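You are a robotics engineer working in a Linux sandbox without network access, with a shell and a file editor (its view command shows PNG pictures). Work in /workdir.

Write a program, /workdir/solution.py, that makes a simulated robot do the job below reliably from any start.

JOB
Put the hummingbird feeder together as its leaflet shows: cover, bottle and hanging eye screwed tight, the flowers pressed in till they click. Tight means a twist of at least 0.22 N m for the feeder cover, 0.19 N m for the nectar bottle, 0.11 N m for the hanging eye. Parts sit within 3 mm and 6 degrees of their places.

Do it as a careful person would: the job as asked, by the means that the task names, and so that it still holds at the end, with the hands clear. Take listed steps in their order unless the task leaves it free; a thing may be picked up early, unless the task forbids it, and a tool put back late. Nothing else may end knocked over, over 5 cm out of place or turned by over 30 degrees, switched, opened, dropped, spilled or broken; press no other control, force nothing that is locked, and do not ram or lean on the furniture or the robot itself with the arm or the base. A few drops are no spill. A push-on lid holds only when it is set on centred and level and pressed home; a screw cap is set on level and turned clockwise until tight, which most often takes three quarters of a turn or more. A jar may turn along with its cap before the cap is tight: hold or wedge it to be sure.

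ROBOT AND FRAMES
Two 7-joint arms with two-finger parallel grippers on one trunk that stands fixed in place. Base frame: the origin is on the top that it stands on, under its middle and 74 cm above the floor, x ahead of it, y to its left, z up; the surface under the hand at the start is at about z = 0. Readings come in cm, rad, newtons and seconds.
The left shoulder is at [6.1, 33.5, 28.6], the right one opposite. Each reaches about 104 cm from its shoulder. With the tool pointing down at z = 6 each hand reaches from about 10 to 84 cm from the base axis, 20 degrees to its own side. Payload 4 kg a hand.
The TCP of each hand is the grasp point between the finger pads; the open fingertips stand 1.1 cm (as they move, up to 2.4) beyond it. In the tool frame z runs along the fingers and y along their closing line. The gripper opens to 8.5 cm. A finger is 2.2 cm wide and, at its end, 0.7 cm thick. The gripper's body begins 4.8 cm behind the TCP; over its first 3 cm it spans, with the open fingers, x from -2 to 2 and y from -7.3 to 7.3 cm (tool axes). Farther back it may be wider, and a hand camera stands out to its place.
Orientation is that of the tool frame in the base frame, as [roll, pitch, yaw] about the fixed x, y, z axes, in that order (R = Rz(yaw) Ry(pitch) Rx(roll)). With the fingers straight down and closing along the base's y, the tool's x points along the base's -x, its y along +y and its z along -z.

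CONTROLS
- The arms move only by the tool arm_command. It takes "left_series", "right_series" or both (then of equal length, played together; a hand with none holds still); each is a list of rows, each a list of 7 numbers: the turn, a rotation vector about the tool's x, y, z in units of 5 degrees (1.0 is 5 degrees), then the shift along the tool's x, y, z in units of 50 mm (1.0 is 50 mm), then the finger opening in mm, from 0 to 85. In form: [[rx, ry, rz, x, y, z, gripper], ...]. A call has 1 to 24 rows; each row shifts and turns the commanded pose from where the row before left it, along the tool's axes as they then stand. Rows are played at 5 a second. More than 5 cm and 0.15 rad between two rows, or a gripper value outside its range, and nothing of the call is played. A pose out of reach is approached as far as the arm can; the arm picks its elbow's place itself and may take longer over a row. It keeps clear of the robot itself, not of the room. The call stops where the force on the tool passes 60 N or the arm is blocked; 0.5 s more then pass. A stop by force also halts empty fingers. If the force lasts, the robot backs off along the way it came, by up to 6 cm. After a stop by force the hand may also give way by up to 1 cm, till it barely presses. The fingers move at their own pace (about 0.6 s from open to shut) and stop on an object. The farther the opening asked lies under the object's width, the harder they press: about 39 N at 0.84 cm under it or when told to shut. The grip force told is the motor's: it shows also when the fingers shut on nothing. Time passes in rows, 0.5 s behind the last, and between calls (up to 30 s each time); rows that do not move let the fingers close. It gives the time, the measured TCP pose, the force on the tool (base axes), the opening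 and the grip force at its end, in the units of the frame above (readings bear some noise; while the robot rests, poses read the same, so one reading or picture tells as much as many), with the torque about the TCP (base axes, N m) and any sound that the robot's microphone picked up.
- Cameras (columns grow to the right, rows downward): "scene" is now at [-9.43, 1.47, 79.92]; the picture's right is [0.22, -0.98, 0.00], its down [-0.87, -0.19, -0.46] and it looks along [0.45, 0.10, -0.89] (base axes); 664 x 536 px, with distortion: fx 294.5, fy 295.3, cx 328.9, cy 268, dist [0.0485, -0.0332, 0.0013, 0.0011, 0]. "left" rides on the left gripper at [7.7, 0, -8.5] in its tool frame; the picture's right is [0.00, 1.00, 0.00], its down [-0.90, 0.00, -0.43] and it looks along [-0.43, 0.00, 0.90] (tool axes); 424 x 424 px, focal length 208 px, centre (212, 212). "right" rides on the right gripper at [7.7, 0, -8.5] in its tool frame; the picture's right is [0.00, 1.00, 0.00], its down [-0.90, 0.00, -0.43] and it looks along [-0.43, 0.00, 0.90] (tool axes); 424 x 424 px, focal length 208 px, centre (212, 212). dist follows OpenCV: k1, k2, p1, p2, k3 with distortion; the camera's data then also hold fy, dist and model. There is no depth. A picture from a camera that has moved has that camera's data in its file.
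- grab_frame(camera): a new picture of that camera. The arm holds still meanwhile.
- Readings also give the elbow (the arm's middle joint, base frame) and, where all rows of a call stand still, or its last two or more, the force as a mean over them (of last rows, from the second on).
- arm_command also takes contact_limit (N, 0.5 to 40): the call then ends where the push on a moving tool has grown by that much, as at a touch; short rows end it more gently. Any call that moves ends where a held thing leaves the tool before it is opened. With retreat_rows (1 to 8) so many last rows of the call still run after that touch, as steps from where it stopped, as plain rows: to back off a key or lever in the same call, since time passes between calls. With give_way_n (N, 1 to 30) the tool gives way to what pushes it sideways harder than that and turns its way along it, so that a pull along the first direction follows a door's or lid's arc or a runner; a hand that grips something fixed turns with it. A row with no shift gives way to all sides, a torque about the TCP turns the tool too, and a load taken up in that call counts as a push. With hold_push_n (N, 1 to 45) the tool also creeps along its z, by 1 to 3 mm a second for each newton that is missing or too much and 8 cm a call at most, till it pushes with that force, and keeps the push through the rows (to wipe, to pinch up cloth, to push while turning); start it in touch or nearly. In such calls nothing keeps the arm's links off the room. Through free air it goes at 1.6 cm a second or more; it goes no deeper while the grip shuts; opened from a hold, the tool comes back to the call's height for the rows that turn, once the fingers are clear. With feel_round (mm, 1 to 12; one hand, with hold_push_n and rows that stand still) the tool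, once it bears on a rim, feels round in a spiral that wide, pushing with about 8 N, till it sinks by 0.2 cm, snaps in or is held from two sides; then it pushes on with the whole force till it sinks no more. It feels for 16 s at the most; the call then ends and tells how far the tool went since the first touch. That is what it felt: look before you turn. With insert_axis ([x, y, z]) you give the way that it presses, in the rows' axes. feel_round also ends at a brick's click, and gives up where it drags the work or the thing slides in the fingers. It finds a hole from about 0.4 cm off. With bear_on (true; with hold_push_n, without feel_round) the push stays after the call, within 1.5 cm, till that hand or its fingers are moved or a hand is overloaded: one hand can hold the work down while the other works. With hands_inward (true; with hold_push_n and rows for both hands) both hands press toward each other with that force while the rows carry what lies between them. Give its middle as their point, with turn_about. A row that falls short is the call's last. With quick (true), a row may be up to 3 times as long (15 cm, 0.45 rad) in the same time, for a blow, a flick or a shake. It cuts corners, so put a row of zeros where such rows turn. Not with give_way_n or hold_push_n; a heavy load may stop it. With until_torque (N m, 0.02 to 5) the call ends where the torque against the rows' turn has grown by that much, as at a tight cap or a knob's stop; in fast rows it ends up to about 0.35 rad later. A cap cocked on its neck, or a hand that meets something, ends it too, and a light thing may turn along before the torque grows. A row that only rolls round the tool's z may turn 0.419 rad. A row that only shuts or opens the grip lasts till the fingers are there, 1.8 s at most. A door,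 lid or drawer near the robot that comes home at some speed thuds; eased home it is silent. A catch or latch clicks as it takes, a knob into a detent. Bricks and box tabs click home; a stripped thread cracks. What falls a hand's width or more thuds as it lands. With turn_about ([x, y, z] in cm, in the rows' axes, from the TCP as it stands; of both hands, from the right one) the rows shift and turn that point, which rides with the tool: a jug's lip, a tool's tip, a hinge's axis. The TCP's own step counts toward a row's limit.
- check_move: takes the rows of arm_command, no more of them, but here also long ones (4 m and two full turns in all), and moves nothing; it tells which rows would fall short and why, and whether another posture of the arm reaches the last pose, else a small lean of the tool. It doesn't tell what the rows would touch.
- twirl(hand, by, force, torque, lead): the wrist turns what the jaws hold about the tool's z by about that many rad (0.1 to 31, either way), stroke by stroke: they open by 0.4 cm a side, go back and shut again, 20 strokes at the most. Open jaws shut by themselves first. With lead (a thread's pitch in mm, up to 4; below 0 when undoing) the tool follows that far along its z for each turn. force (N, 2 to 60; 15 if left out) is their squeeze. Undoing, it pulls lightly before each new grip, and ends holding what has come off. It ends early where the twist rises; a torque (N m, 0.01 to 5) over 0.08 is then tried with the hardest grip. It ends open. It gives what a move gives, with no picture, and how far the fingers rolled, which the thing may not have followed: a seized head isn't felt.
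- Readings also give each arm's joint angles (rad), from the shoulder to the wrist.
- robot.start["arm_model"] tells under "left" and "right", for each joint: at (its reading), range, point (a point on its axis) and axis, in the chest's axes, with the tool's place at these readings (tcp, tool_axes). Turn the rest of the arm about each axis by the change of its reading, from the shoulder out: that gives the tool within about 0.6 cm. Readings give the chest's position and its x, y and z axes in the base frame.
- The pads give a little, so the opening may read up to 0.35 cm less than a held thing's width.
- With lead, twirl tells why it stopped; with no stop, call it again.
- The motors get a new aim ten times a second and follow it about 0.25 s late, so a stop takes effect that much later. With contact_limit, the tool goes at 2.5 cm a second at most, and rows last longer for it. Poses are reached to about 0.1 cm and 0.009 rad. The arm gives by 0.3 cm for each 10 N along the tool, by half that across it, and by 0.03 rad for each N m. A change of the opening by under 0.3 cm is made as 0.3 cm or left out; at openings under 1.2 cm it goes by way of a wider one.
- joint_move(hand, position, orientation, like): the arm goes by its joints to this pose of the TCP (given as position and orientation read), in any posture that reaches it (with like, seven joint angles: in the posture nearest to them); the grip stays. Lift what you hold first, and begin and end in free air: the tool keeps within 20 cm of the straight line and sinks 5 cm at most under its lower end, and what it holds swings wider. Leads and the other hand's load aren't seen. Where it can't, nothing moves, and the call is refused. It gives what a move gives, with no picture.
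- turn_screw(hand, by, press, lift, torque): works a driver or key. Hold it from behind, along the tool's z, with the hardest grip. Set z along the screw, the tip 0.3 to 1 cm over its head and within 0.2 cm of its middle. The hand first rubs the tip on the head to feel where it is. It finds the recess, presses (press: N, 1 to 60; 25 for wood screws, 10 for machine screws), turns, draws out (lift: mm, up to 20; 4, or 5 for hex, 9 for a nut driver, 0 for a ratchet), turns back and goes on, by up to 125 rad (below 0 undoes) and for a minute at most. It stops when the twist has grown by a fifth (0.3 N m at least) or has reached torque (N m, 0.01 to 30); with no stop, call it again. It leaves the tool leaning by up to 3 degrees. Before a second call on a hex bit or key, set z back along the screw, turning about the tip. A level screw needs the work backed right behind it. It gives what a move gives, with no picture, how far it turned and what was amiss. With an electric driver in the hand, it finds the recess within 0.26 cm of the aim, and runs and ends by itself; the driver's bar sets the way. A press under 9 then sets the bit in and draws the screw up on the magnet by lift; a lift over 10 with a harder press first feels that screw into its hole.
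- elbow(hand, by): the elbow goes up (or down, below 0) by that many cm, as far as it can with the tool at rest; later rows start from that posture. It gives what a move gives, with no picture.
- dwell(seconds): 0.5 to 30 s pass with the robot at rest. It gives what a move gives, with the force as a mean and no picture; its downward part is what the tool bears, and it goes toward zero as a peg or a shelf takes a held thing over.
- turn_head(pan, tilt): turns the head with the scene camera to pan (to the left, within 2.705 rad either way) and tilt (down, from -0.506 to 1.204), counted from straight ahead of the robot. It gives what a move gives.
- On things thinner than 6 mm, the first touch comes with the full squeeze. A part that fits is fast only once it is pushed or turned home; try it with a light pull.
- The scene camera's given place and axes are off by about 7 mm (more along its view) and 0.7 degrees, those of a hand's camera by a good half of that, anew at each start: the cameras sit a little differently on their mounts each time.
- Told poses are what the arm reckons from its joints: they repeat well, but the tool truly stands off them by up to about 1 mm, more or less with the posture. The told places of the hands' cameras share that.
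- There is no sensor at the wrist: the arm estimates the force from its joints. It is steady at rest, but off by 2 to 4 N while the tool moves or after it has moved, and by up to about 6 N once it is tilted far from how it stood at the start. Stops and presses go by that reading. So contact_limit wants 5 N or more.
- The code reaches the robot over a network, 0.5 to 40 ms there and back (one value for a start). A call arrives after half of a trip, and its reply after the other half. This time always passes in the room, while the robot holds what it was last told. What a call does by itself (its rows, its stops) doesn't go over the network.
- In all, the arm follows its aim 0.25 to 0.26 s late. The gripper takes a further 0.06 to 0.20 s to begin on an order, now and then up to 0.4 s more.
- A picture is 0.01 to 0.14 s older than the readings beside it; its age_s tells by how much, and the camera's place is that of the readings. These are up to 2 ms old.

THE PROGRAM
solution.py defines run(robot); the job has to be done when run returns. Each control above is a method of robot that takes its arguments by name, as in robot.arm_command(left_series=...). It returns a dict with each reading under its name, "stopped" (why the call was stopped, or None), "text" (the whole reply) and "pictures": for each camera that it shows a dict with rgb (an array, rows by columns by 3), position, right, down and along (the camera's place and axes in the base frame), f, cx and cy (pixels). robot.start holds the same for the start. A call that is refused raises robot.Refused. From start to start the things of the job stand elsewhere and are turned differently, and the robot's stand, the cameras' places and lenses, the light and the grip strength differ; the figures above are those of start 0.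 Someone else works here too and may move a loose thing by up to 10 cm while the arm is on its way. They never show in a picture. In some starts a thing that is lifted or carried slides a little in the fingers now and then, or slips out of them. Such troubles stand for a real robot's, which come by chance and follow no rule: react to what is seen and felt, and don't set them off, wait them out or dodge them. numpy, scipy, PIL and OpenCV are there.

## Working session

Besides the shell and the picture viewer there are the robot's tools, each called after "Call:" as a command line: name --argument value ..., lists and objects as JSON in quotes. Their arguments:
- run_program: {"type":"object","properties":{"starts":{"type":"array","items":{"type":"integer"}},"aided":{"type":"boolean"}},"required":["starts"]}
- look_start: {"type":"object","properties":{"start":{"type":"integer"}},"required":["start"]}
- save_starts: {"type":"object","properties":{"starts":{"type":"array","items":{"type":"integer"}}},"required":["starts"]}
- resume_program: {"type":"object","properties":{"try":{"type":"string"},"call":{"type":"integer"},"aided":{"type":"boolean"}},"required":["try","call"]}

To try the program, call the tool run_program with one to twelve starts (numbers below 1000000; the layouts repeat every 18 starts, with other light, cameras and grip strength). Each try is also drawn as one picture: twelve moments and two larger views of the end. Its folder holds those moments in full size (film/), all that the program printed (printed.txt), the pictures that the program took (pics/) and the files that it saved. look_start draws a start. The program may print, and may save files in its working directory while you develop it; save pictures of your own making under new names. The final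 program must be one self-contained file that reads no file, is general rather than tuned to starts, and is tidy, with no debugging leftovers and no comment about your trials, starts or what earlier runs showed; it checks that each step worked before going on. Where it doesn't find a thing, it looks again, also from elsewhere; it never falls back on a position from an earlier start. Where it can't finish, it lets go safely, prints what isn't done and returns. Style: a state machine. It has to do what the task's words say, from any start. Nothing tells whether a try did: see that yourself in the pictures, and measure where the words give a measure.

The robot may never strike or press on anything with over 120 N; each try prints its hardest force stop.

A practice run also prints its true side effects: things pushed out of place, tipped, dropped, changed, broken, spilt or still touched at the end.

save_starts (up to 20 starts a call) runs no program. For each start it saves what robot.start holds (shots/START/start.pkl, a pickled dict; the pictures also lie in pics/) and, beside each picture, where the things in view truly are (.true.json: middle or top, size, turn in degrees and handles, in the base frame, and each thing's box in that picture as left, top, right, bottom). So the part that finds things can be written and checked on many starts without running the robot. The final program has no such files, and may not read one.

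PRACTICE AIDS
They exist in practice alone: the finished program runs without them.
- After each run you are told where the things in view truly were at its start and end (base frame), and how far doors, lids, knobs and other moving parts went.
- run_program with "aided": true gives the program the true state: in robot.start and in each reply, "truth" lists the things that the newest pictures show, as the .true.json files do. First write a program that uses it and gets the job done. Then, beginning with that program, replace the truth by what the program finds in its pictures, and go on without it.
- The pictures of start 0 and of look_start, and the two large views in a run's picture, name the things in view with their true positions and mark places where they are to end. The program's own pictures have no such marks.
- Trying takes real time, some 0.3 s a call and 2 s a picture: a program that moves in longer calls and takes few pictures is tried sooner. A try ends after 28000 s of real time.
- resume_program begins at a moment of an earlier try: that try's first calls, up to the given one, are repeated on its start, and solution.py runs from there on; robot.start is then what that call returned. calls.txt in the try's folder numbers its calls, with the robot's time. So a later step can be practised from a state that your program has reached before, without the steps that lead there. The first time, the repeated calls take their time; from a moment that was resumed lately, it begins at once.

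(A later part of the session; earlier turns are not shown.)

```bash
cd /workdir && cat src/f_hands.py
```

```text
# ---------------------------------------------------------------- taking, putting, pressing and screwing

CARRY_HEIGHT = 5.0
LOOK_OFFSETS = vec(-3.5, 0, -7), vec(0, 0, -7), vec(2, 0, -5.5), vec(0, 0, -4.5)
CLOSE_LOOK = vec(0, 0, -2.8)
TIGHT_TORQUE = 0.45


@dataclass
class Plan:
    cost: float
    arm: Arm
    part: Part
    grasp: Grasp
    roll: float
    seats: list = ()

    @property
    def tool(self):
        return self.part.pose @ self.grasp.tool(self.roll)


@dataclass
class Hold:
    """A part in a hand, with its pose in the tool's frame."""
    arm: Arm
    part: Part
    grasp: Grasp
    pose: Pose
    view: View = None

    @property
    def thing(self):
        return self.part.kind.shape, self.arm.pose @ self.pose


def load_of(kind, held):
    return np.c_[held.place(kind.rims), np.zeros(len(kind.rims))]


def backed(pose, offset):
    return pose @ Pose(offset, np.eye(3))


def search_pattern(step, toward, count=30):
    """Offsets round a guess, nearest first, reaching farther along the line of sight than across it."""
    grid = np.array([(i + j % 2 / 2, j * 0.87) for i in range(-6, 7) for j in range(-3, 4)]) * step
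    grid = grid[np.argsort(np.hypot(grid[:, 0], 1.7 * grid[:, 1]))][:count]
    return np.outer(grid[:, 0], heading(toward)) + np.outer(grid[:, 1], heading(toward + np.pi / 2))


class Hands:
    """The two arms. One works at a time while the other is parked."""

    def __init__(self, robot, scene):
        self.link, self.scene = Link(robot), scene
        self.arms = [Arm(self.link, side, scene.blocks) for side in ('left', 'right')]
        self.arms[0].other, self.arms[1].other = self.arms[::-1]
        self.hold = None
        self.failures = []

    # ---- looking

    def view_from(self, arm, poses, costs=0):
        """A picture from the cheapest of the poses that the arm gets to."""
        arm.other.park()
        arm.opening = 8.5
        costs = costs + arm.rate(poses, self.scene.blocks(), 8.5)
        for k in [k for k in np.argsort(costs)[:4] if np.isfinite(costs[k])]:
            try:
                arm.travel(poses[k])
                return [arm.look()]
            except NoWay:
                continue
        return []

    def view_of(self, arm, point, distance, azimuth, tilts=(0, 0.3)):
        """A picture of the point from about this side, with the tool at the first of the two tilts if it can be."""
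        turned = np.abs(wrap(ALL_ROUND - azimuth))
        poses = [backed(Pose(point, tool_axes(side, tilt)), vec(-1, 0, -distance)) for tilt in tilts for side in ALL_ROUND]
        return self.view_from(arm, poses, 2 * np.r_[turned, turned + 1])

    def views_round(self, point, tilts=(0, 0.3)):
        """Pictures of the point from two sides, by the working hand as far as it gets there."""
        views = []
        for arm in sorted(self.arms, key=lambda arm: arm.is_parked):
            first = bearing(arm.pose.R[:, 0])
            for turn in (0, 2.2)[len(views):]:
                views += self.view_of(arm, point, 11, first + turn, tilts)
        return views

    def views_of_feeder(self, kind=None):
        """Pictures of the feeder, or of one of the parts on it."""
        scene = self.scene
        top = scene.on_feeder(kind).middle if kind else scene.feeder.pose.place(UP * max(scene.feeder.kind.length, 9))
        return self.views_round(top, (-0.45, -0.3) if BOTTLE in scene.mounted else (0, 0.3))

    # ---- planning

    @contextmanager
    def trying(self, arm, tool):
        """Notes the tool's pose if what is done there fails, so that other poses are preferred from then on."""
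        try:
            yield
        except Setback:
            self.failures.append((arm, tool))
            raise

    def distrust(self, arm, tools):
        return np.array([sum(other is arm and np.linalg.norm(tool.p - failed.p) < 2.5
                             and np.trace(tool.R @ failed.R.T) > 2.9 for other, failed in self.failures)
                         for tool in tools])

    def ways_down(self, arm, kind, grasp, held, seats, blocks, margin=0.1):
        """Costs, seats and azimuths at which the arm can put a part down and leave it, the cheapest first."""
        ways = [(seat, azimuth) for seat in seats for azimuth in seat.azimuths]
        tools = [seat.tool(held, azimuth) for seat, azimuth in ways]
        costs = arm.rate(tools, blocks, grasp.release, margin=margin) + self.distrust(arm, tools)
        costs += [1.5 * (tool @ held).axis[0] for tool in tools]  # a lying part is taken best with its top to the robot
        free = np.flatnonzero(np.isfinite(costs))
        if len(free):
            hovers = [tools[k].moved(UP * (ways[k][0].mouth.entry + 2.2)) for k in free]
            costs[free] += arm.rate(hovers, blocks, grasp.width, load_of(kind, held), margin)
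            retreats = [backed(tools[k], LOOK_OFFSETS[3]) for k in free]
            costs[free] += 0.3 * arm.rate(retreats, blocks, grasp.release, margin=margin)
        return [(costs[k], *ways[k]) for k in np.argsort(costs) if np.isfinite(costs[k])]

    def ways_to_grip(self, arm, part, grasp, blocks):
        """Plans to reach the part with this grasp, the cheapest first."""
        tools = [part.pose @ grasp.tool(roll) for roll in grasp.rolls]
        costs = arm.rate(tools, blocks, grasp.opening, margin=grasp.margin) + self.distrust(arm, tools)
        if np.isfinite(costs).any():
            for poses in ([backed(tool, LOOK_OFFSETS[3]) for tool in tools], [tool.moved(4 * UP) for tool in tools]):
                costs += 0.3 * arm.rate(poses, blocks, grasp.opening, margin=grasp.margin)
        costs += [4 * abs(tool.R[2, 1]) + 0.04 * np.linalg.norm(rotvec(tool.R @ arm.pose.R.T)) for tool in tools]
        costs += grasp.cost + 0.25 * arm.is_parked
        return [Plan(costs[k], arm, part, grasp, grasp.rolls[k]) for k in np.argsort(costs)[:3] if np.isfinite(costs[k])]

    def plans(self, part, seats, cramped=False):
        """Plans to take the part to one of the seats, the cheapest first."""
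        plans, blocks = [], self.scene.blocks(part)
        for grasp in sorted(part.kind.grasps, key=lambda grasp: grasp.cost):
            if not seats or (plans and grasp.cost > plans[0].cost):
                break
            grasp = grasp.cramped if cramped else grasp
            for arm in self.arms:
                grips = self.ways_to_grip(arm, part, grasp, blocks)
                downs = grips and self.ways_down(arm, part.kind, grasp, grasp.tool(0).inverse(), seats, blocks)
                plans += [replace(plan, cost=plan.cost + downs[0][0], seats=seats) for plan in grips if downs]
            plans.sort(key=lambda plan: plan.cost)
        return plans

    # ---- taking

    def approach(self, plans, then=()):
        """Brings a hand over the part by the first plan that has a free way; gives that plan and a picture."""
        for plan in plans[:6]:
            arm, tool = plan.arm, plan.tool
            arm.other.park()
            arm.opening = plan.grasp.opening
            lookouts = [backed(tool, offset) for offset in LOOK_OFFSETS]
            costs = arm.rate(lookouts, self.scene.blocks(), arm.opening, margin=plan.grasp.margin)
            costs += 0.4 * np.arange(len(lookouts))
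            try:
                if np.isfinite(costs).any():
                    arm.travel(lookouts[costs.argmin()], [backed(tool, CLOSE_LOOK), tool, *map(tool.moved, then)])
                    if arm.can_play([tool]):
                        return plan, arm.look()
            except NoWay:
                pass
            self.failures.append((arm, tool))
        raise Setback('no arm gets to the part')

    def close_on(self, plan, tool):
        """Lowers the open fingers round the part and shuts them."""
        arm = plan.arm
        arm.settle(backed(tool, CLOSE_LOOK), 0.08)
        if arm.touch(tool, 8, 0.4) and np.linalg.norm(arm.pose.p - tool.p) > 0.35:
            raise Setback(f'the fingers met something at the {plan.part.kind.name}')
        arm.settle(tool)
        arm.set_opening(0)
        if abs(arm.gap - plan.grasp.width + 0.05) > 0.4:
            missed = f'the fingers shut to {arm.gap} cm at the {plan.part.kind.name}'
            arm.set_opening(plan.grasp.opening)
            raise Setback(missed)

    def take(self, plans):
        """Picks the part up. Gives the plan that was used, or None if the part turns out to lie otherwise."""
        plan, view = self.approach(plans, [4 * UP])
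        arm, part, views = plan.arm, plan.part, [view]
        for closer in (True, False):
            tool = plan.tool
            if self.scene.relocate(part, views) > 1.0:
                return None
            plan.roll = plan.grasp.nearest_roll(part.pose, tool)
            if closer:
                arm.go(backed(plan.tool, CLOSE_LOOK))
                views.append(arm.look())
        if np.isinf(arm.rate([plan.tool], self.scene.blocks(part), arm.opening - 0.4, margin=plan.grasp.margin - 0.2)):
            return None
        with self.trying(arm, plan.tool):
            self.close_on(plan, plan.tool)
        self.scene.loose.remove(part)
        self.hold = Hold(arm, part, plan.grasp, plan.grasp.tool(plan.roll).inverse())
        arm.load = load_of(part.kind, self.hold.pose)
        arm.shift(UP * max(CARRY_HEIGHT - part.pose.place(part.kind.rims)[:, 2].min(), 3), 1.5)
        self.look_at_held(0.25 / max(part.kind.length, 2 * part.kind.radius) if part.pose.lean > 0.2 else 0.015)
        return plan

    def look_at_held(self, tipping=0.015):
        """Finds how the part sits between the fingers, where it may have slid; gives the rest of the picture."""
        hold = self.hold
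        view, kind, grasp = hold.arm.look(), hold.part.kind, hold.grasp
        pinch = Pose(hold.pose.inverse().place([-grasp.aside, 0, finger_tip(grasp.width) - grasp.depth]), np.eye(3))
        shape, prior = shifted(kind.shape, -pinch.p), view.tool @ hold.pose @ pinch
        across, others = view.tool.R[:, 1], self.scene.things(prior.p)
        axes = block_diag(*(np.c_[unit(np.cross(across, along)), across, along]
                            for along in (UP, UP if grasp.spin else prior.axis)))
        firm, firm_share = fit(shape, prior, [0.1, 0.03, 0.04, 0.005, tipping, 0.15], [view], others,
                               axes=axes, reaches=(7, 4, 3, 2))
        slid, share = fit(shape, prior, [0.15, 0.04, 0.4, 0.005, 0.2 if kind.tips else tipping, 0.15], [view], others,
                          axes=axes, reaches=(22, 14, 8, 5, 3, 2))
        firm_seen, slid_seen = (len(view.contour([(shape, pose), *others])[0]) for pose in (firm, slid))
        has_slid = (share - 0.4) * slid_seen > (firm_share - 0.28) * firm_seen + 8 and share > 0.6
        hold.pose = view.tool.inverse() @ (slid if has_slid else firm) @ pinch.inverse()
        hold.view, hold.arm.load = view, load_of(kind, hold.pose)
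        return view.without(hold.thing)

    # ---- putting

    def carry(self, seats):
        """Takes the held part to just above one of the seats; gives the seat and the tool's pose there."""
        hold, scene = self.hold, self.scene
        arm, facing = hold.arm, bearing(np.cross(UP, hold.arm.pose.R[:, 1]))
        for _ in range(3):
            ways = self.ways_down(arm, hold.part.kind, hold.grasp, hold.pose, seats, scene.blocks(), -0.1)
            for _, seat, azimuth in sorted(ways, key=lambda way: way[0] + 0.1 * abs(wrap(way[2] - facing)))[:6]:
                tool = seat.tool(hold.pose, azimuth)
                hover = tool.moved(UP * (seat.mouth.entry + 2.2))
                try:
                    arm.travel(self.lookout(seat, hover), [hover, tool])
                    if arm.can_play([hover, tool]):
                        break
                except NoWay:
                    pass
                self.failures.append((arm, tool))
            else:
                raise Setback(f'no way to put the {hold.part.kind.name} down')
            if seat.carrier.kind is None:
                return seat, tool
            views = [self.look_at_held()]
            if scene.relocate(seat.carrier, views) < 1.5:
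                arm.go(seat.tool(hold.pose, azimuth).moved(UP * (seat.mouth.entry + 1.6)))
                if scene.relocate(seat.carrier, views + [self.look_at_held()]) < 0.6:
                    return seat, seat.tool(hold.pose, azimuth)
        raise Setback(f'the {seat.carrier.kind.name} keeps moving')

    def lookout(self, seat, hover):
        """The pose near `hover` from which the held part hides least of the seat's carrier."""
        hold = self.hold
        if seat.carrier.kind is None:
            return hover
        shifts = [1.5 * UP] + [heading(angle) * way + UP * (1.5 + way / 5) for way in (4, 8, 13) for angle in ALL_ROUND[::3]]
        poses = [hover.moved(shift) for shift in shifts]
        costs = hold.arm.rate(poses, self.scene.blocks(), hold.grasp.width, hold.arm.load)
        for k in np.flatnonzero(np.isfinite(costs)):
            things = [seat.carrier.thing, (hold.part.kind.shape, poses[k] @ hold.pose)]
            _, _, colours = hold.view.carried_to(poses[k]).contour(things)
            costs[k] += 0.06 * np.linalg.norm(shifts[k]) - np.log(3 + np.bincount(colours, minlength=HIDDEN)).sum()
        return poses[costs.argmin()] if np.isfinite(costs).any() else hover

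    def lower_into(self, seat, tool):
        """Lowers the held part until it rests in the seat; where it stops on the rim, feels for the way in."""
        arm, mouth, name = self.hold.arm, seat.mouth, self.hold.part.kind.name
        for offset in search_pattern(mouth.play, bearing(self.hold.view.pose.p - self.hold.thing[1].p)):
            arm.settle(tool.moved(offset + UP * (mouth.entry + 0.45)))
            if not arm.touch(tool.moved(offset - 1.55 * UP), step=0.2):
                raise Setback(f'the {name} found no support')
            height = arm.pose.p[2] - tool.p[2]
            if height < mouth.proud:
                return
            arm.shift(UP * max(mouth.entry + 0.45 - height, 0.3), 0.8)
        raise Setback(f'the {name} does not go into its seat')

    def release(self):
        """Opens the fingers and draws the hand back; gives the part where it was left."""
        hold, self.hold = self.hold, None
        arm, left = hold.arm, Part(hold.part.kind, hold.thing[1])
        arm.load = NO_LOAD
        arm.set_opening(hold.grasp.release)
        arm.go(backed(arm.pose, LOOK_OFFSETS[3]), 1.5)
        return left

    def put_aside(self, seats):
        seat, tool = self.carry(seats)
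        self.lower_into(seat, tool)
        self.scene.loose.append(self.release())

    def let_go(self):
        """Puts the held part down on a free place or, failing that, on what is right beneath it."""
        part, arm = self.hold.part, self.hold.arm
        for _ in range(2):
            try:
                arm.shift(3 * UP)
                return self.put_aside(self.scene.stands(part) + self.scene.beds(part))
            except Setback:
                if not self.hold or arm.gap < 0.2:
                    return
        arm.touch(arm.pose.moved(-arm.pose.p[2] * UP), step=0.5)
        self.release()

    def press_in(self, seat, tool):
        """Presses the held flower into its hole; tells whether it was heard to click."""
        arm, mouth, clicks = self.hold.arm, seat.mouth, self.link.clicks
        for offset in search_pattern(mouth.play, bearing(self.hold.view.pose.p - tool.p), 3):
            arm.settle(tool.moved(offset + UP * (mouth.entry + 0.5)))
            if not arm.touch(tool.moved(offset - 0.5 * UP), step=0.2):
                raise Setback('the flower did not meet the cover')
            if arm.pose.p[2] - tool.p[2] > mouth.proud:
                arm.push(15, feel_round=4)
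            if arm.pose.p[2] - tool.p[2] < mouth.proud:
                return self.press_till_click(arm, clicks, (16, 24))
            arm.shift(UP * 0.6)
        raise Setback('the flower does not find its hole')

    def press_till_click(self, arm, clicks, forces):
        """Pushes ever harder until more clicks than these have been heard; tells whether they have."""
        for force in forces:
            if self.link.clicks == clicks:
                arm.push(force)
        return self.link.clicks > clicks

    def press_home(self, flower):
        """Presses a flower that stands in its hole with the shut fingertips."""
        fingertips = Grasp(FLOWER.length, 0, 0, 0, 0)
        plans = [plan for arm in self.arms for plan in self.ways_to_grip(arm, flower, fingertips, self.blocks_but(flower))]
        plan, _ = self.approach(sorted(plans, key=lambda plan: plan.cost))
        arm, clicks = plan.arm, self.link.clicks
        arm.settle(plan.tool.moved(1.8 * UP))
        arm.touch(plan.tool.moved(-0.4 * UP))
        home = self.press_till_click(arm, clicks, (16, 26, 36, 45)) or abs(arm.pose.p[2] - plan.tool.p[2]) < 0.2
        arm.shift(5 * UP)
        if not home:
            raise Setback('the flower does not click in')

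    def blocks_but(self, part):
        """The obstacles without those that stand for a part on the feeder."""
        return [b for b in self.scene.blocks()
                if b[5] < part.pose.p[2] + 1.45 or flat_distance(vec(*b[:2]), part.pose.p) > 0.5]

    # ---- screwing

    def grip_mounted(self, kind, blocks):
        """Grips a part that has been set on the feeder from above, and holds it upright; gives the arm."""
        scene, grasp = self.scene, kind.grasps[0]
        plans = [plan for arm in self.arms for plan in self.ways_to_grip(arm, scene.on_feeder(kind), grasp, blocks)]
        plan, view = self.approach(sorted(plans, key=lambda plan: plan.cost - 0.02 * min(
            flat_distance(plan.arm.chain.points[0], scene.feeder.middle), 40)))
        arm = plan.arm
        if scene.relocate(scene.feeder, [view]) > 1:
            raise Setback('the feeder has been moved')
        arm.go(Pose(backed(plan.tool, CLOSE_LOOK).p, arm.pose.R))
        views = [view, arm.look()]
        scene.relocate(scene.feeder, views)
        part = scene.find_mounted(kind, views)
        if not part:
            raise Setback(f'the {kind.name} is not on the feeder')
        tool = part.pose @ grasp.tool(grasp.nearest_roll(part.pose, arm.pose))
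        with self.trying(arm, tool):
            self.close_on(plan, tool)
        arm.settle(Pose(vec(*scene.feeder.pose.p[:2], tool.p[2]), tool_axes(bearing(tool.R[:, 0]))), 0.07)
        return arm

    def regrip(self, arm, kind, blocks):
        """Opens the fingers, rolls the hand back and grips again; where there is no room for that, it comes anew.
        Gives the arm that holds the part then."""
        grasp = kind.grasps[0]
        place = vec(*arm.pose.p[:2], max(arm.pose.p[2], (self.scene.on_feeder(kind).pose @ grasp.tool(0)).p[2]))
        arm.set_opening(grasp.opening)
        back = -arm.roll_room(-TURN - 0.3, blocks)
        back = np.pi * (back // np.pi) if len(grasp.rolls) == 2 else back
        if back < 1:
            self.failures.append((arm, arm.pose))
            self.leave_mounted(arm, kind)
            return self.grip_mounted(kind, blocks)
        arm.run(arm.roll_path(-back))
        arm.settle(Pose(place, tool_axes(bearing(arm.pose.R[:, 0]))), 0.07)
        arm.set_opening(0)
        if abs(arm.gap - grasp.width) > 0.45:
            raise Setback(f'the fingers missed the {kind.name}')
        return arm

    def leave_mounted(self, arm, kind):
        grasp = kind.grasps[0]
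        arm.set_opening(grasp.opening)
        arm.shift(UP * (kind.length - grasp.height + grasp.depth + 2))

    def screw(self, kind):
        """Turns the part clockwise, stroke by stroke, until the twist stops the hand twice running. The push holds
        the basin by friction, and limits the twist to what makes the basin slip."""
        scene, needed = self.scene, JOINTS[kind].turns
        blocks = self.blocks_but(scene.on_feeder(kind))
        arm, most, stalls = self.grip_mounted(kind, blocks), max(scene.mounted[kind], needed) + 1.5, 0
        while stalls < 2 or scene.mounted[kind] < 0.7 * needed:
            if stalls > 3 or scene.mounted[kind] > most:
                raise Setback(f'the {kind.name} ' + ('jams' if stalls else 'does not get tight'))
            for _ in range(5):
                stroke = arm.roll_room(TURN + 0.3, blocks) - 0.3
                if stroke > 0.85:
                    break
                arm = self.regrip(arm, kind, blocks)
            else:
                raise Setback(f'no room to turn the {kind.name}')
            before = bearing(arm.pose.R[:, 0])
            push = np.interp(scene.mounted[kind] + stroke / TURN - needed, (-0.5, 0, 1), (8, 11, 17))
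            reply = arm.play([arm.pose] * 2 + arm.roll_path(stroke), hold_push_n=push, until_torque=TIGHT_TORQUE)
            gained = (before - bearing(arm.pose.R[:, 0]) + 0.1) % TURN - 0.1 if reply['stopped'] else stroke
            stalls = (stalls + 1 if gained < 0.9 else 1) if reply['stopped'] else 0
            scene.mount(kind, scene.mounted[kind] + gained / TURN)
            arm.ease_off()
        self.leave_mounted(arm, kind)
```

```bash
cd /workdir && cat src/g_job.py dev.py
```

```text
# ---------------------------------------------------------------- the job

SWEEPS = (2, 0, 29), (9, 0.6, 23), (-6, -0.6, 23)


class State(Enum):
    SURVEY = 'look the table over'
    RING = 'put the perch ring over the basin'
    COVER = 'set the cover on'
    TIGHTEN_COVER = 'screw the cover tight'
    FLOWERS = 'press the flowers in'
    BOTTLE = 'set the bottle in'
    TIGHTEN_BOTTLE = 'screw the bottle tight'
    MOAT = 'put the ant moat over the stud'
    EYE = 'set the hanging eye on'
    TIGHTEN_EYE = 'screw the hanging eye tight'
    CHECK = 'check the feeder'
    RECOVER = 'recover'
    FINISH = 'clear the hands'


class Job:
    """The state machine. Each handler does its step and gives the next state, or raises a Setback."""
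    MOST_SETBACKS = 7

    def __init__(self, robot):
        self.scene = Scene()
        self.hands = Hands(robot, self.scene)
        self.setbacks = Counter()
        self.sweeps = cycle(SWEEPS)
        self.handlers = {
            State.SURVEY: self.survey,
            State.RING: self.put_ring,
            State.COVER: lambda: self.put_on(COVER),
            State.TIGHTEN_COVER: lambda: self.tighten(COVER),
            State.FLOWERS: self.put_flower,
            State.BOTTLE: lambda: self.put_on(BOTTLE),
            State.TIGHTEN_BOTTLE: lambda: self.tighten(BOTTLE),
            State.MOAT: lambda: self.put_on(MOAT),
            State.EYE: lambda: self.put_on(EYE),
            State.TIGHTEN_EYE: lambda: self.tighten(EYE),
            State.CHECK: self.check,
            State.RECOVER: self.recover}

    def steps_left(self):
        """The leaflet's steps that are not done yet, in their order."""
        mounted, tight = self.scene.mounted, self.scene.tight
        steps = [(State.RING, RING in mounted), (State.COVER, COVER in mounted), (State.TIGHTEN_COVER, COVER in tight),
                 (State.FLOWERS, sum(self.scene.flowers.values()) == 5), (State.BOTTLE, BOTTLE in mounted),
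                 (State.TIGHTEN_BOTTLE, BOTTLE in tight), (State.MOAT, MOAT in mounted), (State.EYE, EYE in mounted),
                 (State.TIGHTEN_EYE, EYE in tight)]
        return [state for state, done in steps if not done]

    def next_step(self):
        return (self.steps_left() + [State.CHECK])[0]

    def run(self):
        state = State.SURVEY
        while state is not State.FINISH:
            print(f'step: {state.value}')
            try:
                state = self.handlers[state]()
            except Setback as setback:
                print(f'setback: {setback}')
                self.setbacks[state] += 1
                state = State.RECOVER if self.setbacks[state] < self.MOST_SETBACKS else State.FINISH
        self.finish()

    # ---- looking the table over

    def survey(self):
        """Looks the table over, from more and more places while a part is missing."""
        scene, views = self.scene, self.sweep()
        if scene.feeder is None:
            self.find_basin(views)
            for arm in sorted(self.hands.arms, key=lambda arm: arm.is_parked):
                views += self.calibrate(arm, [view for view in views if view.camera is arm.camera])
            scene.table = Table(views)
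        else:
            scene.find_feeder(views)
            scene.read_feeder(self.hands.views_of_feeder())
        scene.loose = []
        for _ in SWEEPS[1:]:
            if scene.take_stock(views):
                return self.next_step()
            views = self.sweep()
        scene.take_stock(views)
        return self.next_step()

    def sweep(self):
        """Pictures of the whole table from both hands, each time from other places."""
        aside, swivel, height = next(self.sweeps)
        views = []
        for arm in sorted(self.hands.arms, key=lambda arm: (arm.is_parked, arm.side == 'left')):
            first, second = (42, 16) if arm.side == 'left' else (-2, -26)
            for x, y, tilt in ((39, first, 0), (31, first, 0.4), (31, second, 0.4), (39, second, 0)):
                poses = [Pose(vec(x, y + aside, height + 4 * k), tool_axes(np.pi + swivel, tilt)) for k in range(4)]
                views += self.hands.view_from(arm, poses, np.arange(4))
        return views

    def find_basin(self, views):
        """Of the two wide red discs, the basin is the one that shows no holes."""
        table, discs = Table(views), []
        for found in search(replace(BASIN, least_score=0.28), views, table, [], table.area, 3):
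            covers = search(COVER, clearest(views, found, 1), table, [], around(found.middle, 9), 1)
            discs.append((found.score - max([cover.score for cover in covers], default=0), found))
        if not discs:
            raise Setback('the basin is not in sight')
        self.scene.table, self.scene.feeder = table, max(discs, key=lambda disc: disc[0])[1]
        self.scene.feeder.kind, self.scene.feeder.score = self.scene.feeder_kind(), 0
        self.scene.loose = [Part(Kind('unknown', BASIN_SHAPE, RED, [(17, 3)], []), self.scene.table.holder.pose)]

    def calibrate(self, arm, views):
        """Finds how the hand's camera sits on its mount, from pictures of the basin taken from three sides."""
        basin, close = self.scene.feeder, []
        for azimuth, distance in ((np.pi + 1.5, 11), (np.pi, 15), (np.pi - 1.5, 11)):
            close += self.hands.view_of(arm, basin.middle, distance, azimuth)
        flat = Pose(vec(*basin.pose.p[:2], BOARD_TOP), np.eye(3))
        pose, share = fit(BASIN_SHAPE, flat, [3, 3, 0.01, 0.002, 0.002, 0.002], views + close,
                          reaches=(20, 14, 8, 5, 3, 2, 2), mount_spread=[0.5] * 3 + [0.01] * 3)
        if len(close) < 2 or share < 0.6:
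            self.scene.feeder, arm.camera.mount = None, Camera().mount
            raise Setback(f'the pictures of the {arm.side} camera do not agree')
        basin.pose, arm.camera.calibrated = pose, True
        return close

    # ---- the leaflet's steps

    def pick_up(self, parts, seats=()):
        """Takes one of the parts, in a grip that suits one of the seats or else a place where it can stand or lie.
        Gives the plan, or None if it has only been found that the part lies otherwise than was thought."""
        scene, hands = self.scene, self.hands
        for cramped in (False, True):
            if cramped:
                scene.relocate(parts[0], hands.views_round(parts[0].middle))
            for places, part in product((lambda _: seats, scene.stands, scene.beds), parts):
                plans = hands.plans(part, places(part), cramped)
                if plans:
                    return hands.take(plans)
        raise Setback(f'no arm gets to the {parts[0].kind.name}')

    def fetch(self, kind, seats):
        """Takes a part of this kind in a grip that suits one of the seats; where it lies so that no grip does,
        it is first stood up or laid down elsewhere."""
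        for _ in range(7):
            parts = sorted((part for part in self.scene.loose if part.kind is kind), key=lambda part: part.middle[0])
            if not parts:
                raise Setback(f'no {kind.name} is in sight')
            plan = self.pick_up(parts, seats)
            if plan and plan.seats is seats:
                return
            if plan:
                self.hands.put_aside(plan.seats)
        raise Setback(f'the {kind.name} does not come into a useful grip')

    def put_ring(self):
        """Clears what lies where the ring is to go, then puts the ring over the basin."""
        for _ in range(7):
            parts = self.scene.in_way_of_ring()
            if not parts:
                return self.put_on(RING)
            plan = self.pick_up(parts)
            if plan:
                self.hands.put_aside(plan.seats)
        raise Setback('the place for the perch ring does not get clear')

    def put_on(self, kind):
        scene, hands = self.scene, self.hands
        seats = [scene.seat(kind)]
        self.fetch(kind, seats)
        hands.lower_into(*hands.carry(seats))
        scene.mount(kind)
        hands.release()
        if not JOINTS[kind].turns:
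            self.verify(kind)
        return self.next_step()

    def verify(self, kind):
        """Makes sure that the part sits as low on the feeder as it should."""
        scene, joint, views = self.scene, JOINTS[kind], self.hands.views_of_feeder(kind)
        scene.relocate(scene.feeder, views)
        part = scene.find_mounted(kind, views)
        if not part or part.pose.p[2] - scene.feeder.pose.p[2] > joint.home + 0.3:
            raise Setback(f'the {kind.name} does not sit in its place')

    def tighten(self, kind):
        self.hands.screw(kind)
        self.verify(kind)
        self.scene.tight.add(kind)
        return self.next_step()

    def put_flower(self):
        """Puts one more flower in, after pressing home any that has not been heard to click."""
        scene, hands = self.scene, self.hands
        for hole, pressed in scene.flowers.items():
            if not pressed:
                hands.press_home(scene.on_feeder(FLOWER, hole))
                scene.plant(hole, True)
                return self.next_step()
        seats = [scene.seat(FLOWER, hole) for hole in range(5) if hole not in scene.flowers]
        self.fetch(FLOWER, seats)
        seat, tool = hands.carry(seats)
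        scene.plant(seat.hole, hands.press_in(seat, tool))
        hands.release()
        return self.next_step()

    def check(self):
        self.scene.read_feeder(self.hands.views_of_feeder())
        if self.steps_left():
            raise Setback('the feeder is not complete')
        return State.FINISH

    # ---- when something went wrong, and at the end

    def recover(self):
        self.free_hands()
        return State.SURVEY

    def free_hands(self):
        """Puts down what is still held, opens the fingers and lifts the working hand clear."""
        hands = self.hands
        if hands.hold and hands.hold.arm.gap > 0.2:
            hands.let_go()
        hands.hold = None
        for arm in hands.arms:
            arm.load = NO_LOAD
            if not arm.is_parked:
                arm.set_opening(min(arm.gap + 1.2, 8.5))
                arm.play(line(arm.pose, backed(arm.pose, LOOK_OFFSETS[3]), 1.5))

    def finish(self):
        try:
            self.free_hands()
            for arm in self.hands.arms:
                arm.park()
        except Setback as setback:
            print(f'setback: {setback}')
        left = ', '.join(state.value for state in self.steps_left())
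        print(f'not done: {left}' if left else 'the feeder is put together')


def run(robot):
    Job(robot).run()


# ======== dev hooks
import pickle, time, traceback, builtins, functools
np.set_printoptions(precision=2,suppress=True,linewidth=200)
G=dict(n=0,calls=0,truth=None,job=None)
def log(*a):
    j=G['job']; s=' '.join([f"[{G['calls']} {j.hands.arms[0].link.last['t']:.0f}s]" if j else '']+[('%.2f'%x if isinstance(x,float) else str(x)) for x in a])
    open('log.txt','a').write(s+'\n')
    if any(w in s for w in ('setback','not done','put together','Traceback')): builtins.print(s[:400])
print=log
def hook(cls,name):
    def deco(f):
        raw=cls.__dict__[name] if cls else None
        orig=getattr(cls,name) if cls else globals()[name]
        w=lambda *a,**k:f(orig,*a,**k)
        if cls: setattr(cls,name,staticmethod(w) if isinstance(raw,staticmethod) else w)
        else: globals()[name]=w
    return deco
def true(kind,near):
    ts=[t for t in G['truth'] or [] if kind.name.split()[-1] in t['name'].split()[-1] or (kind.name=='feeder' and 'basin' in t['name'])]
    return min(ts,key=lambda t:np.linalg.norm(vec(*t['centre'])-near)) if ts else None
def err(kind,pose):
    if kind is None: return ''
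    mid=pose.place(UP*(1.7 if kind.name=='feeder' else kind.length/2)); t=true(kind,mid)
    return f"{kind.name.split()[-1]} {mid} lean {np.degrees(pose.lean):.0f}"+(f" ERR {mid-t['centre']} t{t['tilt']}" if t else '')
@hook(Link,'call')
def _(o,self,control,**k):
    r=o(self,control,**k); G['calls']+=1
    if r.get('truth'): G['truth']=r['truth']
    G['reply']=r
    if 'left_position' in r:
        h=k.get('hand') or ('left' if 'left_series' in k else 'right'); rows=np.array(k.get(h+'_series',[[0]*7]))
        open('trace.txt','a').write(f"{G['calls']} {r['t']:.1f} {control[:5]} {h[0]} n{len(rows)} sum {rows[:,:6].sum(0)*5} g{rows[-1,6]:.0f} {({a:b for a,b in k.items() if 'series' not in a and control=='arm_command'})} p{vec(*r[h+'_position'])} o{vec(*r[h+'_orientation'])} F{vec(*r[h+'_ft_force'])} T{vec(*r[h+'_wrist_torque'])} gap {r[h+'_finger_gap']} {r['stopped'] or ''}\n")
    for x in r['text'].split('\n'):
        if 'heard' in x or 'reach' in x or 'limit of' in x: log('   !',x[:160])
    if r['stopped'] and 'contact_limit' not in k and 'until_torque' not in k: log('   ! stopped',r['stopped'][:200])
    return r
@hook(Arm,'look')
def _(o,self):
    v=o(self); p=G['reply']['pictures'][self.side]; v.n=G['calls']
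    ok,png=cv2.imencode('.png',p['rgb'])
    pickle.dump(dict({k:x for k,x in p.items() if k!='rgb'},png=png,truth=G['truth'],tool=(v.tool.p,v.tool.R),gap=self.gap,side=self.side,mount=(self.camera.mount.p,self.camera.mount.R),cast=self.camera.cast),open('v%04d.pkl'%G['calls'],'wb'))
    return v
@hook(Arm,'travel')
def _(o,self,goal,then=(),*a):
    t0=time.process_time()
    try: return o(self,goal,then,*a)
    except NoWay as e:
        log('   noway',self.side,self.pose.p,'->',goal.p,e,'cpu',time.process_time()-t0)
        pickle.dump(dict(side=self.side,last={k:x for k,x in self.link.last.items() if k!='pictures'},goal=(goal.p,goal.R),then=[(x.p,x.R) for x in then],blocks=self.obstacles(),load=self.load,opening=self.opening),open('noway%04d.pkl'%G['calls'],'wb')); raise
@hook(Scene,'relocate')
def _(o,self,part,views):
    m=o(self,part,views); log('  seen',err(part.kind,part.pose),'moved',m,'score',float(part.score)); return m
@hook(None,'measure')
def _(o,*a,**k):
    p=o(*a,**k); G['score']=float(p.score); return p
@hook(Scene,'take_stock')
def _(o,self,views):
    r=o(self,views); T=[t for v in views for t in pickle.load(open('v%04d.pkl'%v.n,'rb'))['truth'] or []]; G['truth']=T
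    for p in self.loose: log('  stock',err(p.kind,p.pose),float(p.score))
    return r
@hook(Hands,'approach')
def _(o,self,plans,then=()):
    p,v=o(self,plans,then); log('  plan',p.arm.side,p.part.kind.name,'tilt',float(p.grasp.tilt),'h',p.grasp.height,'cost',float(p.cost),'tool z',p.tool.axis,'to',*{(s.carrier.kind.name if s.carrier.kind else 'spot') for s in p.seats}); return p,v
@hook(Hands,'close_on')
def _(o,self,plan,tool):
    o(self,plan,tool); log('  gap',plan.arm.gap)
@hook(Hands,'look_at_held')
def _(o,self,*a):
    b=self.hold.pose; v=o(self,*a); h=self.hold; t=true(h.part.kind,(v.tool@h.pose).place(UP*h.part.kind.length/2)); log('  held',err(h.part.kind,v.tool@h.pose),'ch',h.pose.p-b.p,'%.1fd'%np.degrees(np.linalg.norm(h.pose.axis-b.axis)),'TRUE' if t else '',v.tool.inverse().place(t['centre']) if t else ''); return v
@hook(Hands,'lower_into')
def _(o,self,seat,tool):
    G['touch']=[]; arm=self.hold.arm
    try: o(self,seat,tool)
    finally: log('  lowered',[round(float(z-tool.p[2]),2) for z in G['touch']],'at',arm.pose.p-tool.p,'tool z',tool.axis)
@hook(Hands,'press_in')
def _(o,self,seat,tool):
    G['touch']=[]; arm=self.hold.arm
    try: return o(self,seat,tool)
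    finally: log('  pressed',[round(float(z-tool.p[2]),2) for z in G['touch']],'at',arm.pose.p-tool.p,'tool z',tool.axis)
@hook(Arm,'touch')
def _(o,self,*a,**k):
    r=o(self,*a,**k); G.setdefault('touch',[]).append(self.pose.p[2]); return r
@hook(Arm,'play')
def _(o,self,path,**k):
    b=self.pose; r=o(self,path,**k)
    if 'hold_push_n' in k: log('   push',k['hold_push_n'],'feel' if 'feel_round' in k else '','rows',len(path),'d',self.pose.p-b.p,'F',self.reading('ft_force'),'Tz',float(self.reading('wrist_torque')[2]),(r['stopped'] or '')[:30])
    return r
@hook(Hands,'screw')
def _(o,self,kind):
    o(self,kind); log('  turned',float(self.scene.mounted[kind]))
@hook(Scene,'find_mounted')
def _(o,self,kind,views):
    p=o(self,kind,views); log('  on feeder',err(kind,G['fit'][0]),'share',G['fit'][1]); return p
@hook(None,'fit')
def _(o,*a,**k):
    G['fit']=r=o(*a,**k); return r
@hook(Scene,'read_feeder')
def _(o,self,views):
    o(self,views); log('  read',[k.name for k in self.mounted],self.flowers)
@hook(Arm,'can_play')
def _(o,self,path):
    r=o(self,path)
    if not r: log('   cannot play',self.side,path[-1].p,path[-1].axis)
    return r
KINDS={k.name:k for k in (RING,COVER,FLOWER,BOTTLE,MOAT,EYE)}
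@hook(Job,'next_step')
def _(o,self):
    s=self.scene; P=lambda p:(p.p,p.R)
    pickle.dump(dict(calls=G['calls'],board=P(s.table.board),table={k:v for k,v in s.table.__dict__.items() if k in('surroundings','blocks','area')},leaflet=P(s.table.leaflet),feeder=P(s.feeder.pose),mounted={k.name:h for k,h in s.mounted.items()},flowers=s.flowers,tight=[k.name for k in s.tight],
        loose=[(p.kind.name,P(p.pose),p.score) for p in s.loose],arms=[(P(a.camera.mount),a.camera.cast,a.opening) for a in self.hands.arms]),open('state%04d.pkl'%G['calls'],'wb'))
    return o(self)
def restore(job,d):
    s=job.scene; t=s.table=Table.__new__(Table); t.__dict__.update(d['table']); t.board=Pose(*d['board']); t.leaflet=Pose(*d['leaflet'])
    t.holder=Part(HOLDER,t.board.moved(vec(11.5,-30,0))); t.sleeves=[Part(SLEEVE,t.board.moved(vec(-7.05,12.5+5*k,0))) for k in range(5)]
    s.mounted={KINDS[k]:h for k,h in d['mounted'].items()}; s.flowers=d['flowers']; s.tight={KINDS[k] for k in d['tight']}; s.feeder=Part(BASIN,Pose(*d['feeder'])); s.feeder.kind=s.feeder_kind()
    s.loose=[Part(KINDS[n],Pose(*p),sc) for n,p,sc in d['loose']]
    for a,(m,c,op) in zip(job.hands.arms,d['arms']): a.camera.mount=Pose(*m); a.camera.cast=c; a.camera.calibrated=True; a.opening=op
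    G['calls']=d['calls']
def run(robot):
    if 'left_position' not in robot.start or 'arm_model' not in robot.start: robot.start=dict(RESUME['start'],**dict(robot.dwell(seconds=.5)))
    job=G['job']=Job(robot)
    if RESUME:
        restore(job,RESUME); first=job.handlers[State.SURVEY]
        def once(): job.handlers[State.SURVEY]=first; return job.next_step()
        job.handlers[State.SURVEY]=once
    job.MOST_SETBACKS=MOST
    try: job.run()
    except Exception: log(traceback.format_exc()[-900:])
    log('cpu',time.process_time())
```

```bash
cd /workdir && cat src/c_vision.py
```

```text
# ---------------------------------------------------------------- shapes, as lists of coloured convex pieces

RED, YELLOW, BRASS, WHITE, GLASS, STEEL, HOLE, TEAL, HIDDEN = range(1, 10)
FRINGES = np.array([0.4, 0.4, 1.0, 0.4, 1.5, 0.4, 0.4, 0.4, 0.4])
HOLE_RING = 4.3
HOLE_ANGLES = np.arange(5) * TURN / 5


def drum(colour, low, high, radius, top_radius=None, at=0.0):
    count = 48 if radius > 2 else 20
    circle = heading(np.arange(count) * TURN / count)
    return [(colour, np.vstack([circle * radius + UP * low, circle * (top_radius or radius) + UP * high]) + at)]


def corners(xs, ys, zs):
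    return np.array([(x, y, z) for x in xs for y in ys for z in zs], float)


def hoop(colour, low, high, inner, outer, count=40):
    ends = [heading(vec(k, k + 1) * TURN / count) for k in range(count)]
    return [(colour, np.vstack([end * r + UP * z for r in (inner, outer) for z in (low, high)])) for end in ends]


def wire_loop(colour, height, radius, wire, count=14):
    """A torus that stands in the x-z plane."""
    section = heading(np.arange(10) * TURN / 10) * wire + [radius, 0, 0]
    sections = [section @ rot([0, TURN * k / count, 0]).T + UP * height for k in range(count + 1)]
    return [(colour, np.vstack(pair)) for pair in zip(sections, sections[1:])]


def shifted(shape, by):
    return [(colour, points + by) for colour, points in shape]


def gripper_pieces(gap):
    """Convex sets of points, in the tool frame, that cover what the gripper hides from its own camera."""
    tip, y = finger_tip(gap), gap / 2
    pad = corners((-1.15, 1.15), (y, y + 1.4), (tip - 0.6, tip - 3.9))
    knuckle = corners((-1.4, 1.4), (y, y + 3.1), (tip - 4.3, tip - 5.6))
    link, root = corners((-2, 2), (y - 0.4, y + 1.2), (tip - 3, tip - 4.2)), corners((-2, 2), (0.6, 6.6), (-6, -8))
    side = [np.vstack([corners((-1.1, 1.1), (y, y + 0.8), (tip,)), pad]), np.vstack([pad[1::2], knuckle]),
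            np.vstack([link, knuckle, root])]
    body = np.vstack([corners((-2, 2), (-2.2, 2.2), (-4.6,)), corners((-3, 3), (-4.2, 4.2), (-6.5, -8))])
    return side + [points * [1, -1, 1] for points in side] + [body]


BOARD_SHAPE = [(TEAL, corners((-17, 17), (-35, 35), (-0.8, 0)))]
LEAFLET_SHAPE = [(WHITE, np.array([(z / 2, y, z) for y in (-21, 21) for z in (0.6, 26.5)]))]
HOLDER_SHAPE = hoop(WHITE, 1.2, 1.5, 1.7, 2.1, 24)
SLEEVE_SHAPE = hoop(WHITE, 1.1, 1.3, 0.42, 0.92, 12)
BASIN_SHAPE = drum(RED, 0, 0.6, 6.3) + drum(RED, 0.6, 3.4, 5.65)
HOOPS_SHAPE = hoop(RED, 0.25, 1, 5.8, 6.32) + hoop(RED, 0.15, 1, 7.82, 8.45)
RING_SHAPE = HOOPS_SHAPE + [(RED, corners((6.2, 7.9), (-0.22, 0.22), (0.4, 0.9)) @ rot(UP * angle).T)
                            for angle in HOLE_ANGLES]
LID_SHAPE = drum(RED, 0, 1.4, 6.26) + drum(RED, 1.4, 3.4, 2.1)
HOLE_SHAPES = [drum(HOLE, 1.4, 1.4, 0.36, at=heading(angle) * HOLE_RING) for angle in HOLE_ANGLES]
COVER_SHAPE = sum(HOLE_SHAPES, LID_SHAPE)
BLOSSOM_SHAPE = drum(WHITE, 1.65, 2.25, 1.22) + drum(YELLOW, 2.05, 2.3, 0.51) + drum(YELLOW, 2.3, 2.4, 0.51, 0.25)
FLOWER_SHAPE = drum(YELLOW, 0, 1.15, 0.35) + drum(WHITE, 1.15, 1.65, 0.55, 1.2) + BLOSSOM_SHAPE
CAP_SHAPE = drum(RED, 12.15, 13.02, 2.86) + drum(RED, 13.02, 13.3, 2.86, 2.6)
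GLASS_SHAPE = (drum(GLASS, 0.05, 0.2, 1.45, 1.57) + drum(GLASS, 0.2, 2.2, 1.57) + drum(GLASS, 2.2, 3.9, 1.57, 2.69)
               + drum(GLASS, 3.9, 4.6, 2.69, 2.84) + drum(GLASS, 4.6, 12.15, 2.84))
STUD_SHAPE = drum(STEEL, 13.3, 16.7, 0.26)
BOTTLE_SHAPE = GLASS_SHAPE + CAP_SHAPE + STUD_SHAPE
MOAT_SHAPE = drum(RED, 0, 2.2, 2.45, 2.71)
EYE_SHAPE = drum(BRASS, 0, 1.9, 0.77) + wire_loop(BRASS, 3.17, 1.19, 0.3)


# ---------------------------------------------------------------- pictures

def ramp(values, zero, one):
    return np.clip((values - zero) / (one - zero), 0, 1)


def disc(size):
    return cv2.getStructuringElement(cv2.MORPH_ELLIPSE, (size, size))


def sample(image, pixels):
    """The image, read between its pixels."""
    grid = pixels.reshape(-1, pixels.shape[-2], 2).astype(np.float32)
    values = cv2.remap(image, grid, None, cv2.INTER_LINEAR, borderMode=cv2.BORDER_REPLICATE)
    return values.reshape(pixels.shape[:-1] + image.shape[2:])


class Camera:
    """What is learnt about a hand camera: how it sits on its mount, and its colour cast."""

    def __init__(self):
        self.mount = Pose(np.zeros(3), np.eye(3))
        self.cast = None
        self.calibrated = False


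class View:
    """One picture of a hand camera."""

    def __init__(self, picture, camera, tool, gap):
        self.camera, self.tool = camera, tool
        axes = np.stack([picture['right'], picture['down'], picture['along']], 1)
        self.told = Pose(vec(*picture['position']), Rotation.from_matrix(axes).as_matrix())
        self.focal, self.centre = picture['f'], vec(picture['cx'], picture['cy'])
        self.rgb = cv2.GaussianBlur(picture['rgb'].astype(np.float32), (0, 0), 0.6) + 4
        self.size = np.array(self.rgb.shape[1::-1])
        self.colours = self.classify()
        self.blind = np.zeros(self.rgb.shape[:2], np.uint8)
        for points in gripper_pieces(gap):
            cv2.fillConvexPoly(self.blind, cv2.convexHull(np.int32(self.project(tool.place(points)))), 1)
        self.blind = cv2.dilate(self.blind, np.ones((5, 5) if camera.calibrated else (21, 21))) > 0

    def classify(self):
        """For each colour, how well every pixel matches it."""
        red, green, blue = cv2.split(self.rgb)
        warm, cool = np.log(red / green), np.log(blue / green)
        teal = (warm < -0.35) & (np.abs(cool) < 0.3)
        if self.camera.cast is None and teal.mean() > 0.05:
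            self.camera.cast = np.median(warm[teal]) + 0.55, np.median(cool[teal])
        cast = self.camera.cast or (0, 0)
        warm, cool = warm - cast[0], cool - cast[1]
        rosy = warm + 1.2 * np.minimum(cool, 0)
        around = cv2.morphologyEx(red, cv2.MORPH_CLOSE, disc(19))
        rough = cv2.morphologyEx(np.log(green), cv2.MORPH_GRADIENT, disc(3))
        wood = ramp(warm, -0.1, 0.02) * ramp(cool, -0.55, -0.42) * ramp(rough, 0.3, 0.15)
        wood = cv2.dilate(cv2.erode(wood, disc(7)), disc(9))
        light = green / np.percentile(green, 80)
        white = ramp(warm, -0.42, -0.2) * ramp(warm - cool, 0.36, 0.2) * ramp(light, 0.15, 0.35)
        by_white = cv2.dilate(cv2.erode(white, disc(3)), disc(13)) * (1 - wood)
        yellow = np.maximum(ramp(-cool, 0.38, 0.65), ramp(-cool, 0.15, 0.4) * by_white)
        brass = np.maximum(ramp(warm, -0.4, -0.15) * ramp(cool, -0.05, -0.18), ramp(cool, -0.13, -0.25))
        return {RED: 0.75 * ramp(rosy, 0.06, 0.24) + 0.25 * ramp(rosy, 0.25, 0.7),
                YELLOW: yellow * ramp(warm, 0.75, 0.55),
                BRASS: brass * ramp(warm, 0.75, 0.55) * (1 - wood),
                WHITE: white,
                GLASS: ramp(warm, -0.48, -0.38) * ramp(warm, 0.08, -0.02) * ramp(light, 0.45, 0.7),
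                STEEL: ramp(warm, -0.4, -0.15) * ramp(warm, 0.7, 0.25) * ramp(cool, -0.25, -0.1),
                HOLE: ramp(red / around, 0.85, 0.45),
                TEAL: ramp(warm, -0.15, -0.4)}

    @property
    def pose(self):
        return self.told @ self.camera.mount

    def carried_to(self, tool):
        """The same camera with the hand at another pose, to tell what would be in sight from there."""
        view = copy(self)
        view.tool, view.told = tool, tool @ self.tool.inverse() @ self.told
        return view

    def without(self, thing):
        """The same picture, blind to where the thing shows."""
        view = copy(self)
        view.blind = cv2.dilate(self.paint([thing])[0], np.ones((3, 3))) > 0
        return view

    def project(self, points):
        pose = self.pose
        local = (points - pose.p) @ pose.R
        return local[..., :2] / np.maximum(local[..., 2:], 0.3) * self.focal + self.centre

    def inside(self, pixels):
        return ((pixels > 2) & (pixels < self.size - 3)).all(-1)

    def paint(self, things):
        """A picture of the things, (shape, pose) each: per pixel the nearest piece's colour, plus 16 for
        all things but the first; and the outline of each of the first thing's pieces."""
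        labels, pieces, outlines = np.zeros(self.size[::-1], np.uint8), [], []
        eye = self.pose.p
        for number, (shape, pose) in enumerate(things):
            points = pose.place(np.vstack([piece for _, piece in shape]))
            pixels, first = self.project(points).astype(np.float32), 0
            for colour, piece in shape:
                hull = first + cv2.convexHull(pixels[first:first + len(piece)], returnPoints=False)[:, 0]
                depth = np.linalg.norm(pose.p + pose.axis * (piece[0, 2] + piece[-1, 2]) / 2 - eye)
                pieces.append((depth, colour + 16 * (number > 0 and colour != HIDDEN), pixels[hull]))
                first += len(piece)
                if number == 0 and colour != HIDDEN:
                    outlines.append((colour, points[hull], pixels[hull]))
        for _, label, polygon in sorted(pieces, key=lambda piece: -piece[0]):
            cv2.fillConvexPoly(labels, np.round(polygon * 8).astype(np.int32), label, shift=3)
        labels[self.blind] = HIDDEN
        return labels, outlines

    def contrast(self, things):
        """Per colour of the first thing: how much better it fills its silhouette than the border round it,
        and how many pixels of it are in sight."""
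        labels, outlines = self.paint(things)
        extent = np.vstack([pixels for _, _, pixels in outlines])
        (left, top), (right, bottom) = np.clip([extent.min(0) - 6, extent.max(0) + 6], 0, self.size).astype(int)
        labels, result = labels[top:bottom, left:right], {}
        for colour in {colour for colour, _, _ in outlines}:
            own, seen = labels == colour, self.colours[colour][top:bottom, left:right]
            if own.sum() > 3:
                border = cv2.dilate(own.astype(np.uint8), np.ones((7, 7))) & (labels % 16 != colour) & (labels != HIDDEN)
                result[colour] = seen[own].mean() - seen[border > 0].sum() / max(border.sum(), 1), own.sum()
        return result

    def contour(self, things):
        """Points on the first thing's visible contour, with their outward normals in the picture and colours."""
        labels, outlines = self.paint(things)
        colours = np.concatenate([np.full(len(points), colour) for colour, points, _ in outlines])
        starts, ends = (np.vstack([np.roll(points, -k, 0) for _, points, _ in outlines]) for k in (0, 1))
        tips = self.project(np.stack([starts, ends]))
        sides, in_frame = tips[1] - tips[0], ((tips.max(0) > 0) & (tips.min(0) < self.size)).all(1)
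        lengths = np.minimum(np.linalg.norm(sides, axis=1), self.size.sum()) * in_frame
        along = np.arange(0.1, lengths.sum(), max(1.5, lengths.sum() / 2500))
        side = np.searchsorted(np.cumsum(lengths), along)
        share = (np.cumsum(lengths)[side] - along) / lengths[side]
        points = ends[side] + (starts - ends)[side] * share[:, None]
        normals, colours, pixels = unit(sides[side][:, ::-1] * [1, -1]), colours[side], self.project(points)
        inner, outer = (labels[tuple(np.clip(np.round(pixels + normals * way), 0, self.size - 1).astype(int).T[::-1])]
                        for way in (-0.8, 1.8))
        free = self.inside(pixels) & (inner == colours) & (outer % 16 != colours) & (outer != HIDDEN)
        return points[free], normals[free], colours[free]

    def edges(self, points, normals, colours, reach):
        """For each contour point, how far along its normal the picture has a matching edge, and how clear it is."""
        steps = np.arange(-reach - 1.5, reach + 1.6, 0.5)
        pixels = self.project(points)[:, None] + normals[:, None] * steps[:, None]
        rgb, match = sample(self.rgb, pixels), np.zeros(pixels.shape[:2])
        for colour in set(colours):
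            match[colours == colour] = sample(self.colours[colour], pixels[colours == colour])
        change = np.linalg.norm(rgb[:, 2:-4] - rgb[:, 4:-2], axis=-1) / rgb[:, 3:-3].max(-1) ** 0.25
        gate = ramp(match[:, :-6] - match[:, 6:], 0.1, 0.5)
        strength, steps, rows = change * gate, steps[3:-3], np.arange(len(points))
        peaks = strength[:, 1:-1] * (strength[:, 1:-1] >= np.maximum(strength[:, :-2], strength[:, 2:]))
        best = 1 + (peaks * np.exp(-0.7 * (steps[1:-1] / reach) ** 2)).argmax(1)
        before, peak, after = (strength[rows, best + k] for k in (-1, 0, 1))
        offset = steps[best] + 0.25 * np.clip((after - before) / np.maximum(2 * peak - before - after, 1e-6), -2, 2)
        return offset, gate[rows, best] * (peaks.max(1) > 0)


def nudged(pose, change):
    return Pose(pose.p + change[:3], rot(change[3:]) @ pose.R)


def fit(shape, prior, spread, views, others=(), start=None, axes=np.eye(6), reaches=(8, 5, 3, 2), mount_spread=None):
    """The pose at which the shape's contour lies best on the edges in the views, and the share of the contour
    that the views confirm. `spread` tells how far it may be from the prior: shifts and turns along `axes`.
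    With a `mount_spread` the camera's place on its mount is corrected too. Each colour may show wider or
    narrower than it is by about its fringe, in pixels."""
    pose, camera = start or prior, views[0].camera
    stiffness = block_diag(axes @ np.diag(1 / np.square(spread)) @ axes.T, np.diag(1 / FRINGES ** 2),
                           np.diag(1 / np.square(mount_spread or [])))
    for reach in reaches:
        rows = []
        for view in views:
            points, normals, colours = view.contour([(shape, pose), *others])
            if len(points):
                eye = view.pose
                local = (points - eye.p) @ eye.R
                slope = np.c_[normals, -(normals * local[:, :2]).sum(1) / local[:, 2]] * view.focal / local[:, 2:]
                pull = slope @ eye.R.T
                rows.append(np.c_[pull, np.cross(points - pose.p, pull), np.eye(HIDDEN)[colours],
                                  -slope, -np.cross(local, slope), *view.edges(points, normals, colours, reach),
                                  1 / np.sqrt(1 + np.bincount(colours)[colours] / 6)])
        if not rows:
            return prior, 0.0
        slopes, (offsets, clear, share) = np.vstack(rows)[:, :len(stiffness)], np.vstack(rows)[:, -3:].T
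        astray = np.r_[pose.p - prior.p, rotvec(pose.R @ prior.R.T), np.zeros(HIDDEN),
                       camera.mount.p, rotvec(camera.mount.R)][:len(stiffness)]
        miss = offsets
        for width in (reach, reach / 2, reach / 3, reach / 3):
            weights = clear * share / 0.6 ** 2 / (1 + (miss / max(width, 1.0)) ** 2) ** 2
            change = np.linalg.solve(slopes.T * weights @ slopes + stiffness,
                                     slopes.T @ (weights * offsets) - stiffness @ astray)
            miss = offsets - slopes @ change
        pose = nudged(pose, change[:6])
        if mount_spread:
            camera.mount = camera.mount @ Pose(change[-6:-3], rot(change[-3:]))
    return pose, float(np.average((clear > 0.5) & (np.abs(miss) < 1.1), weights=share))
```

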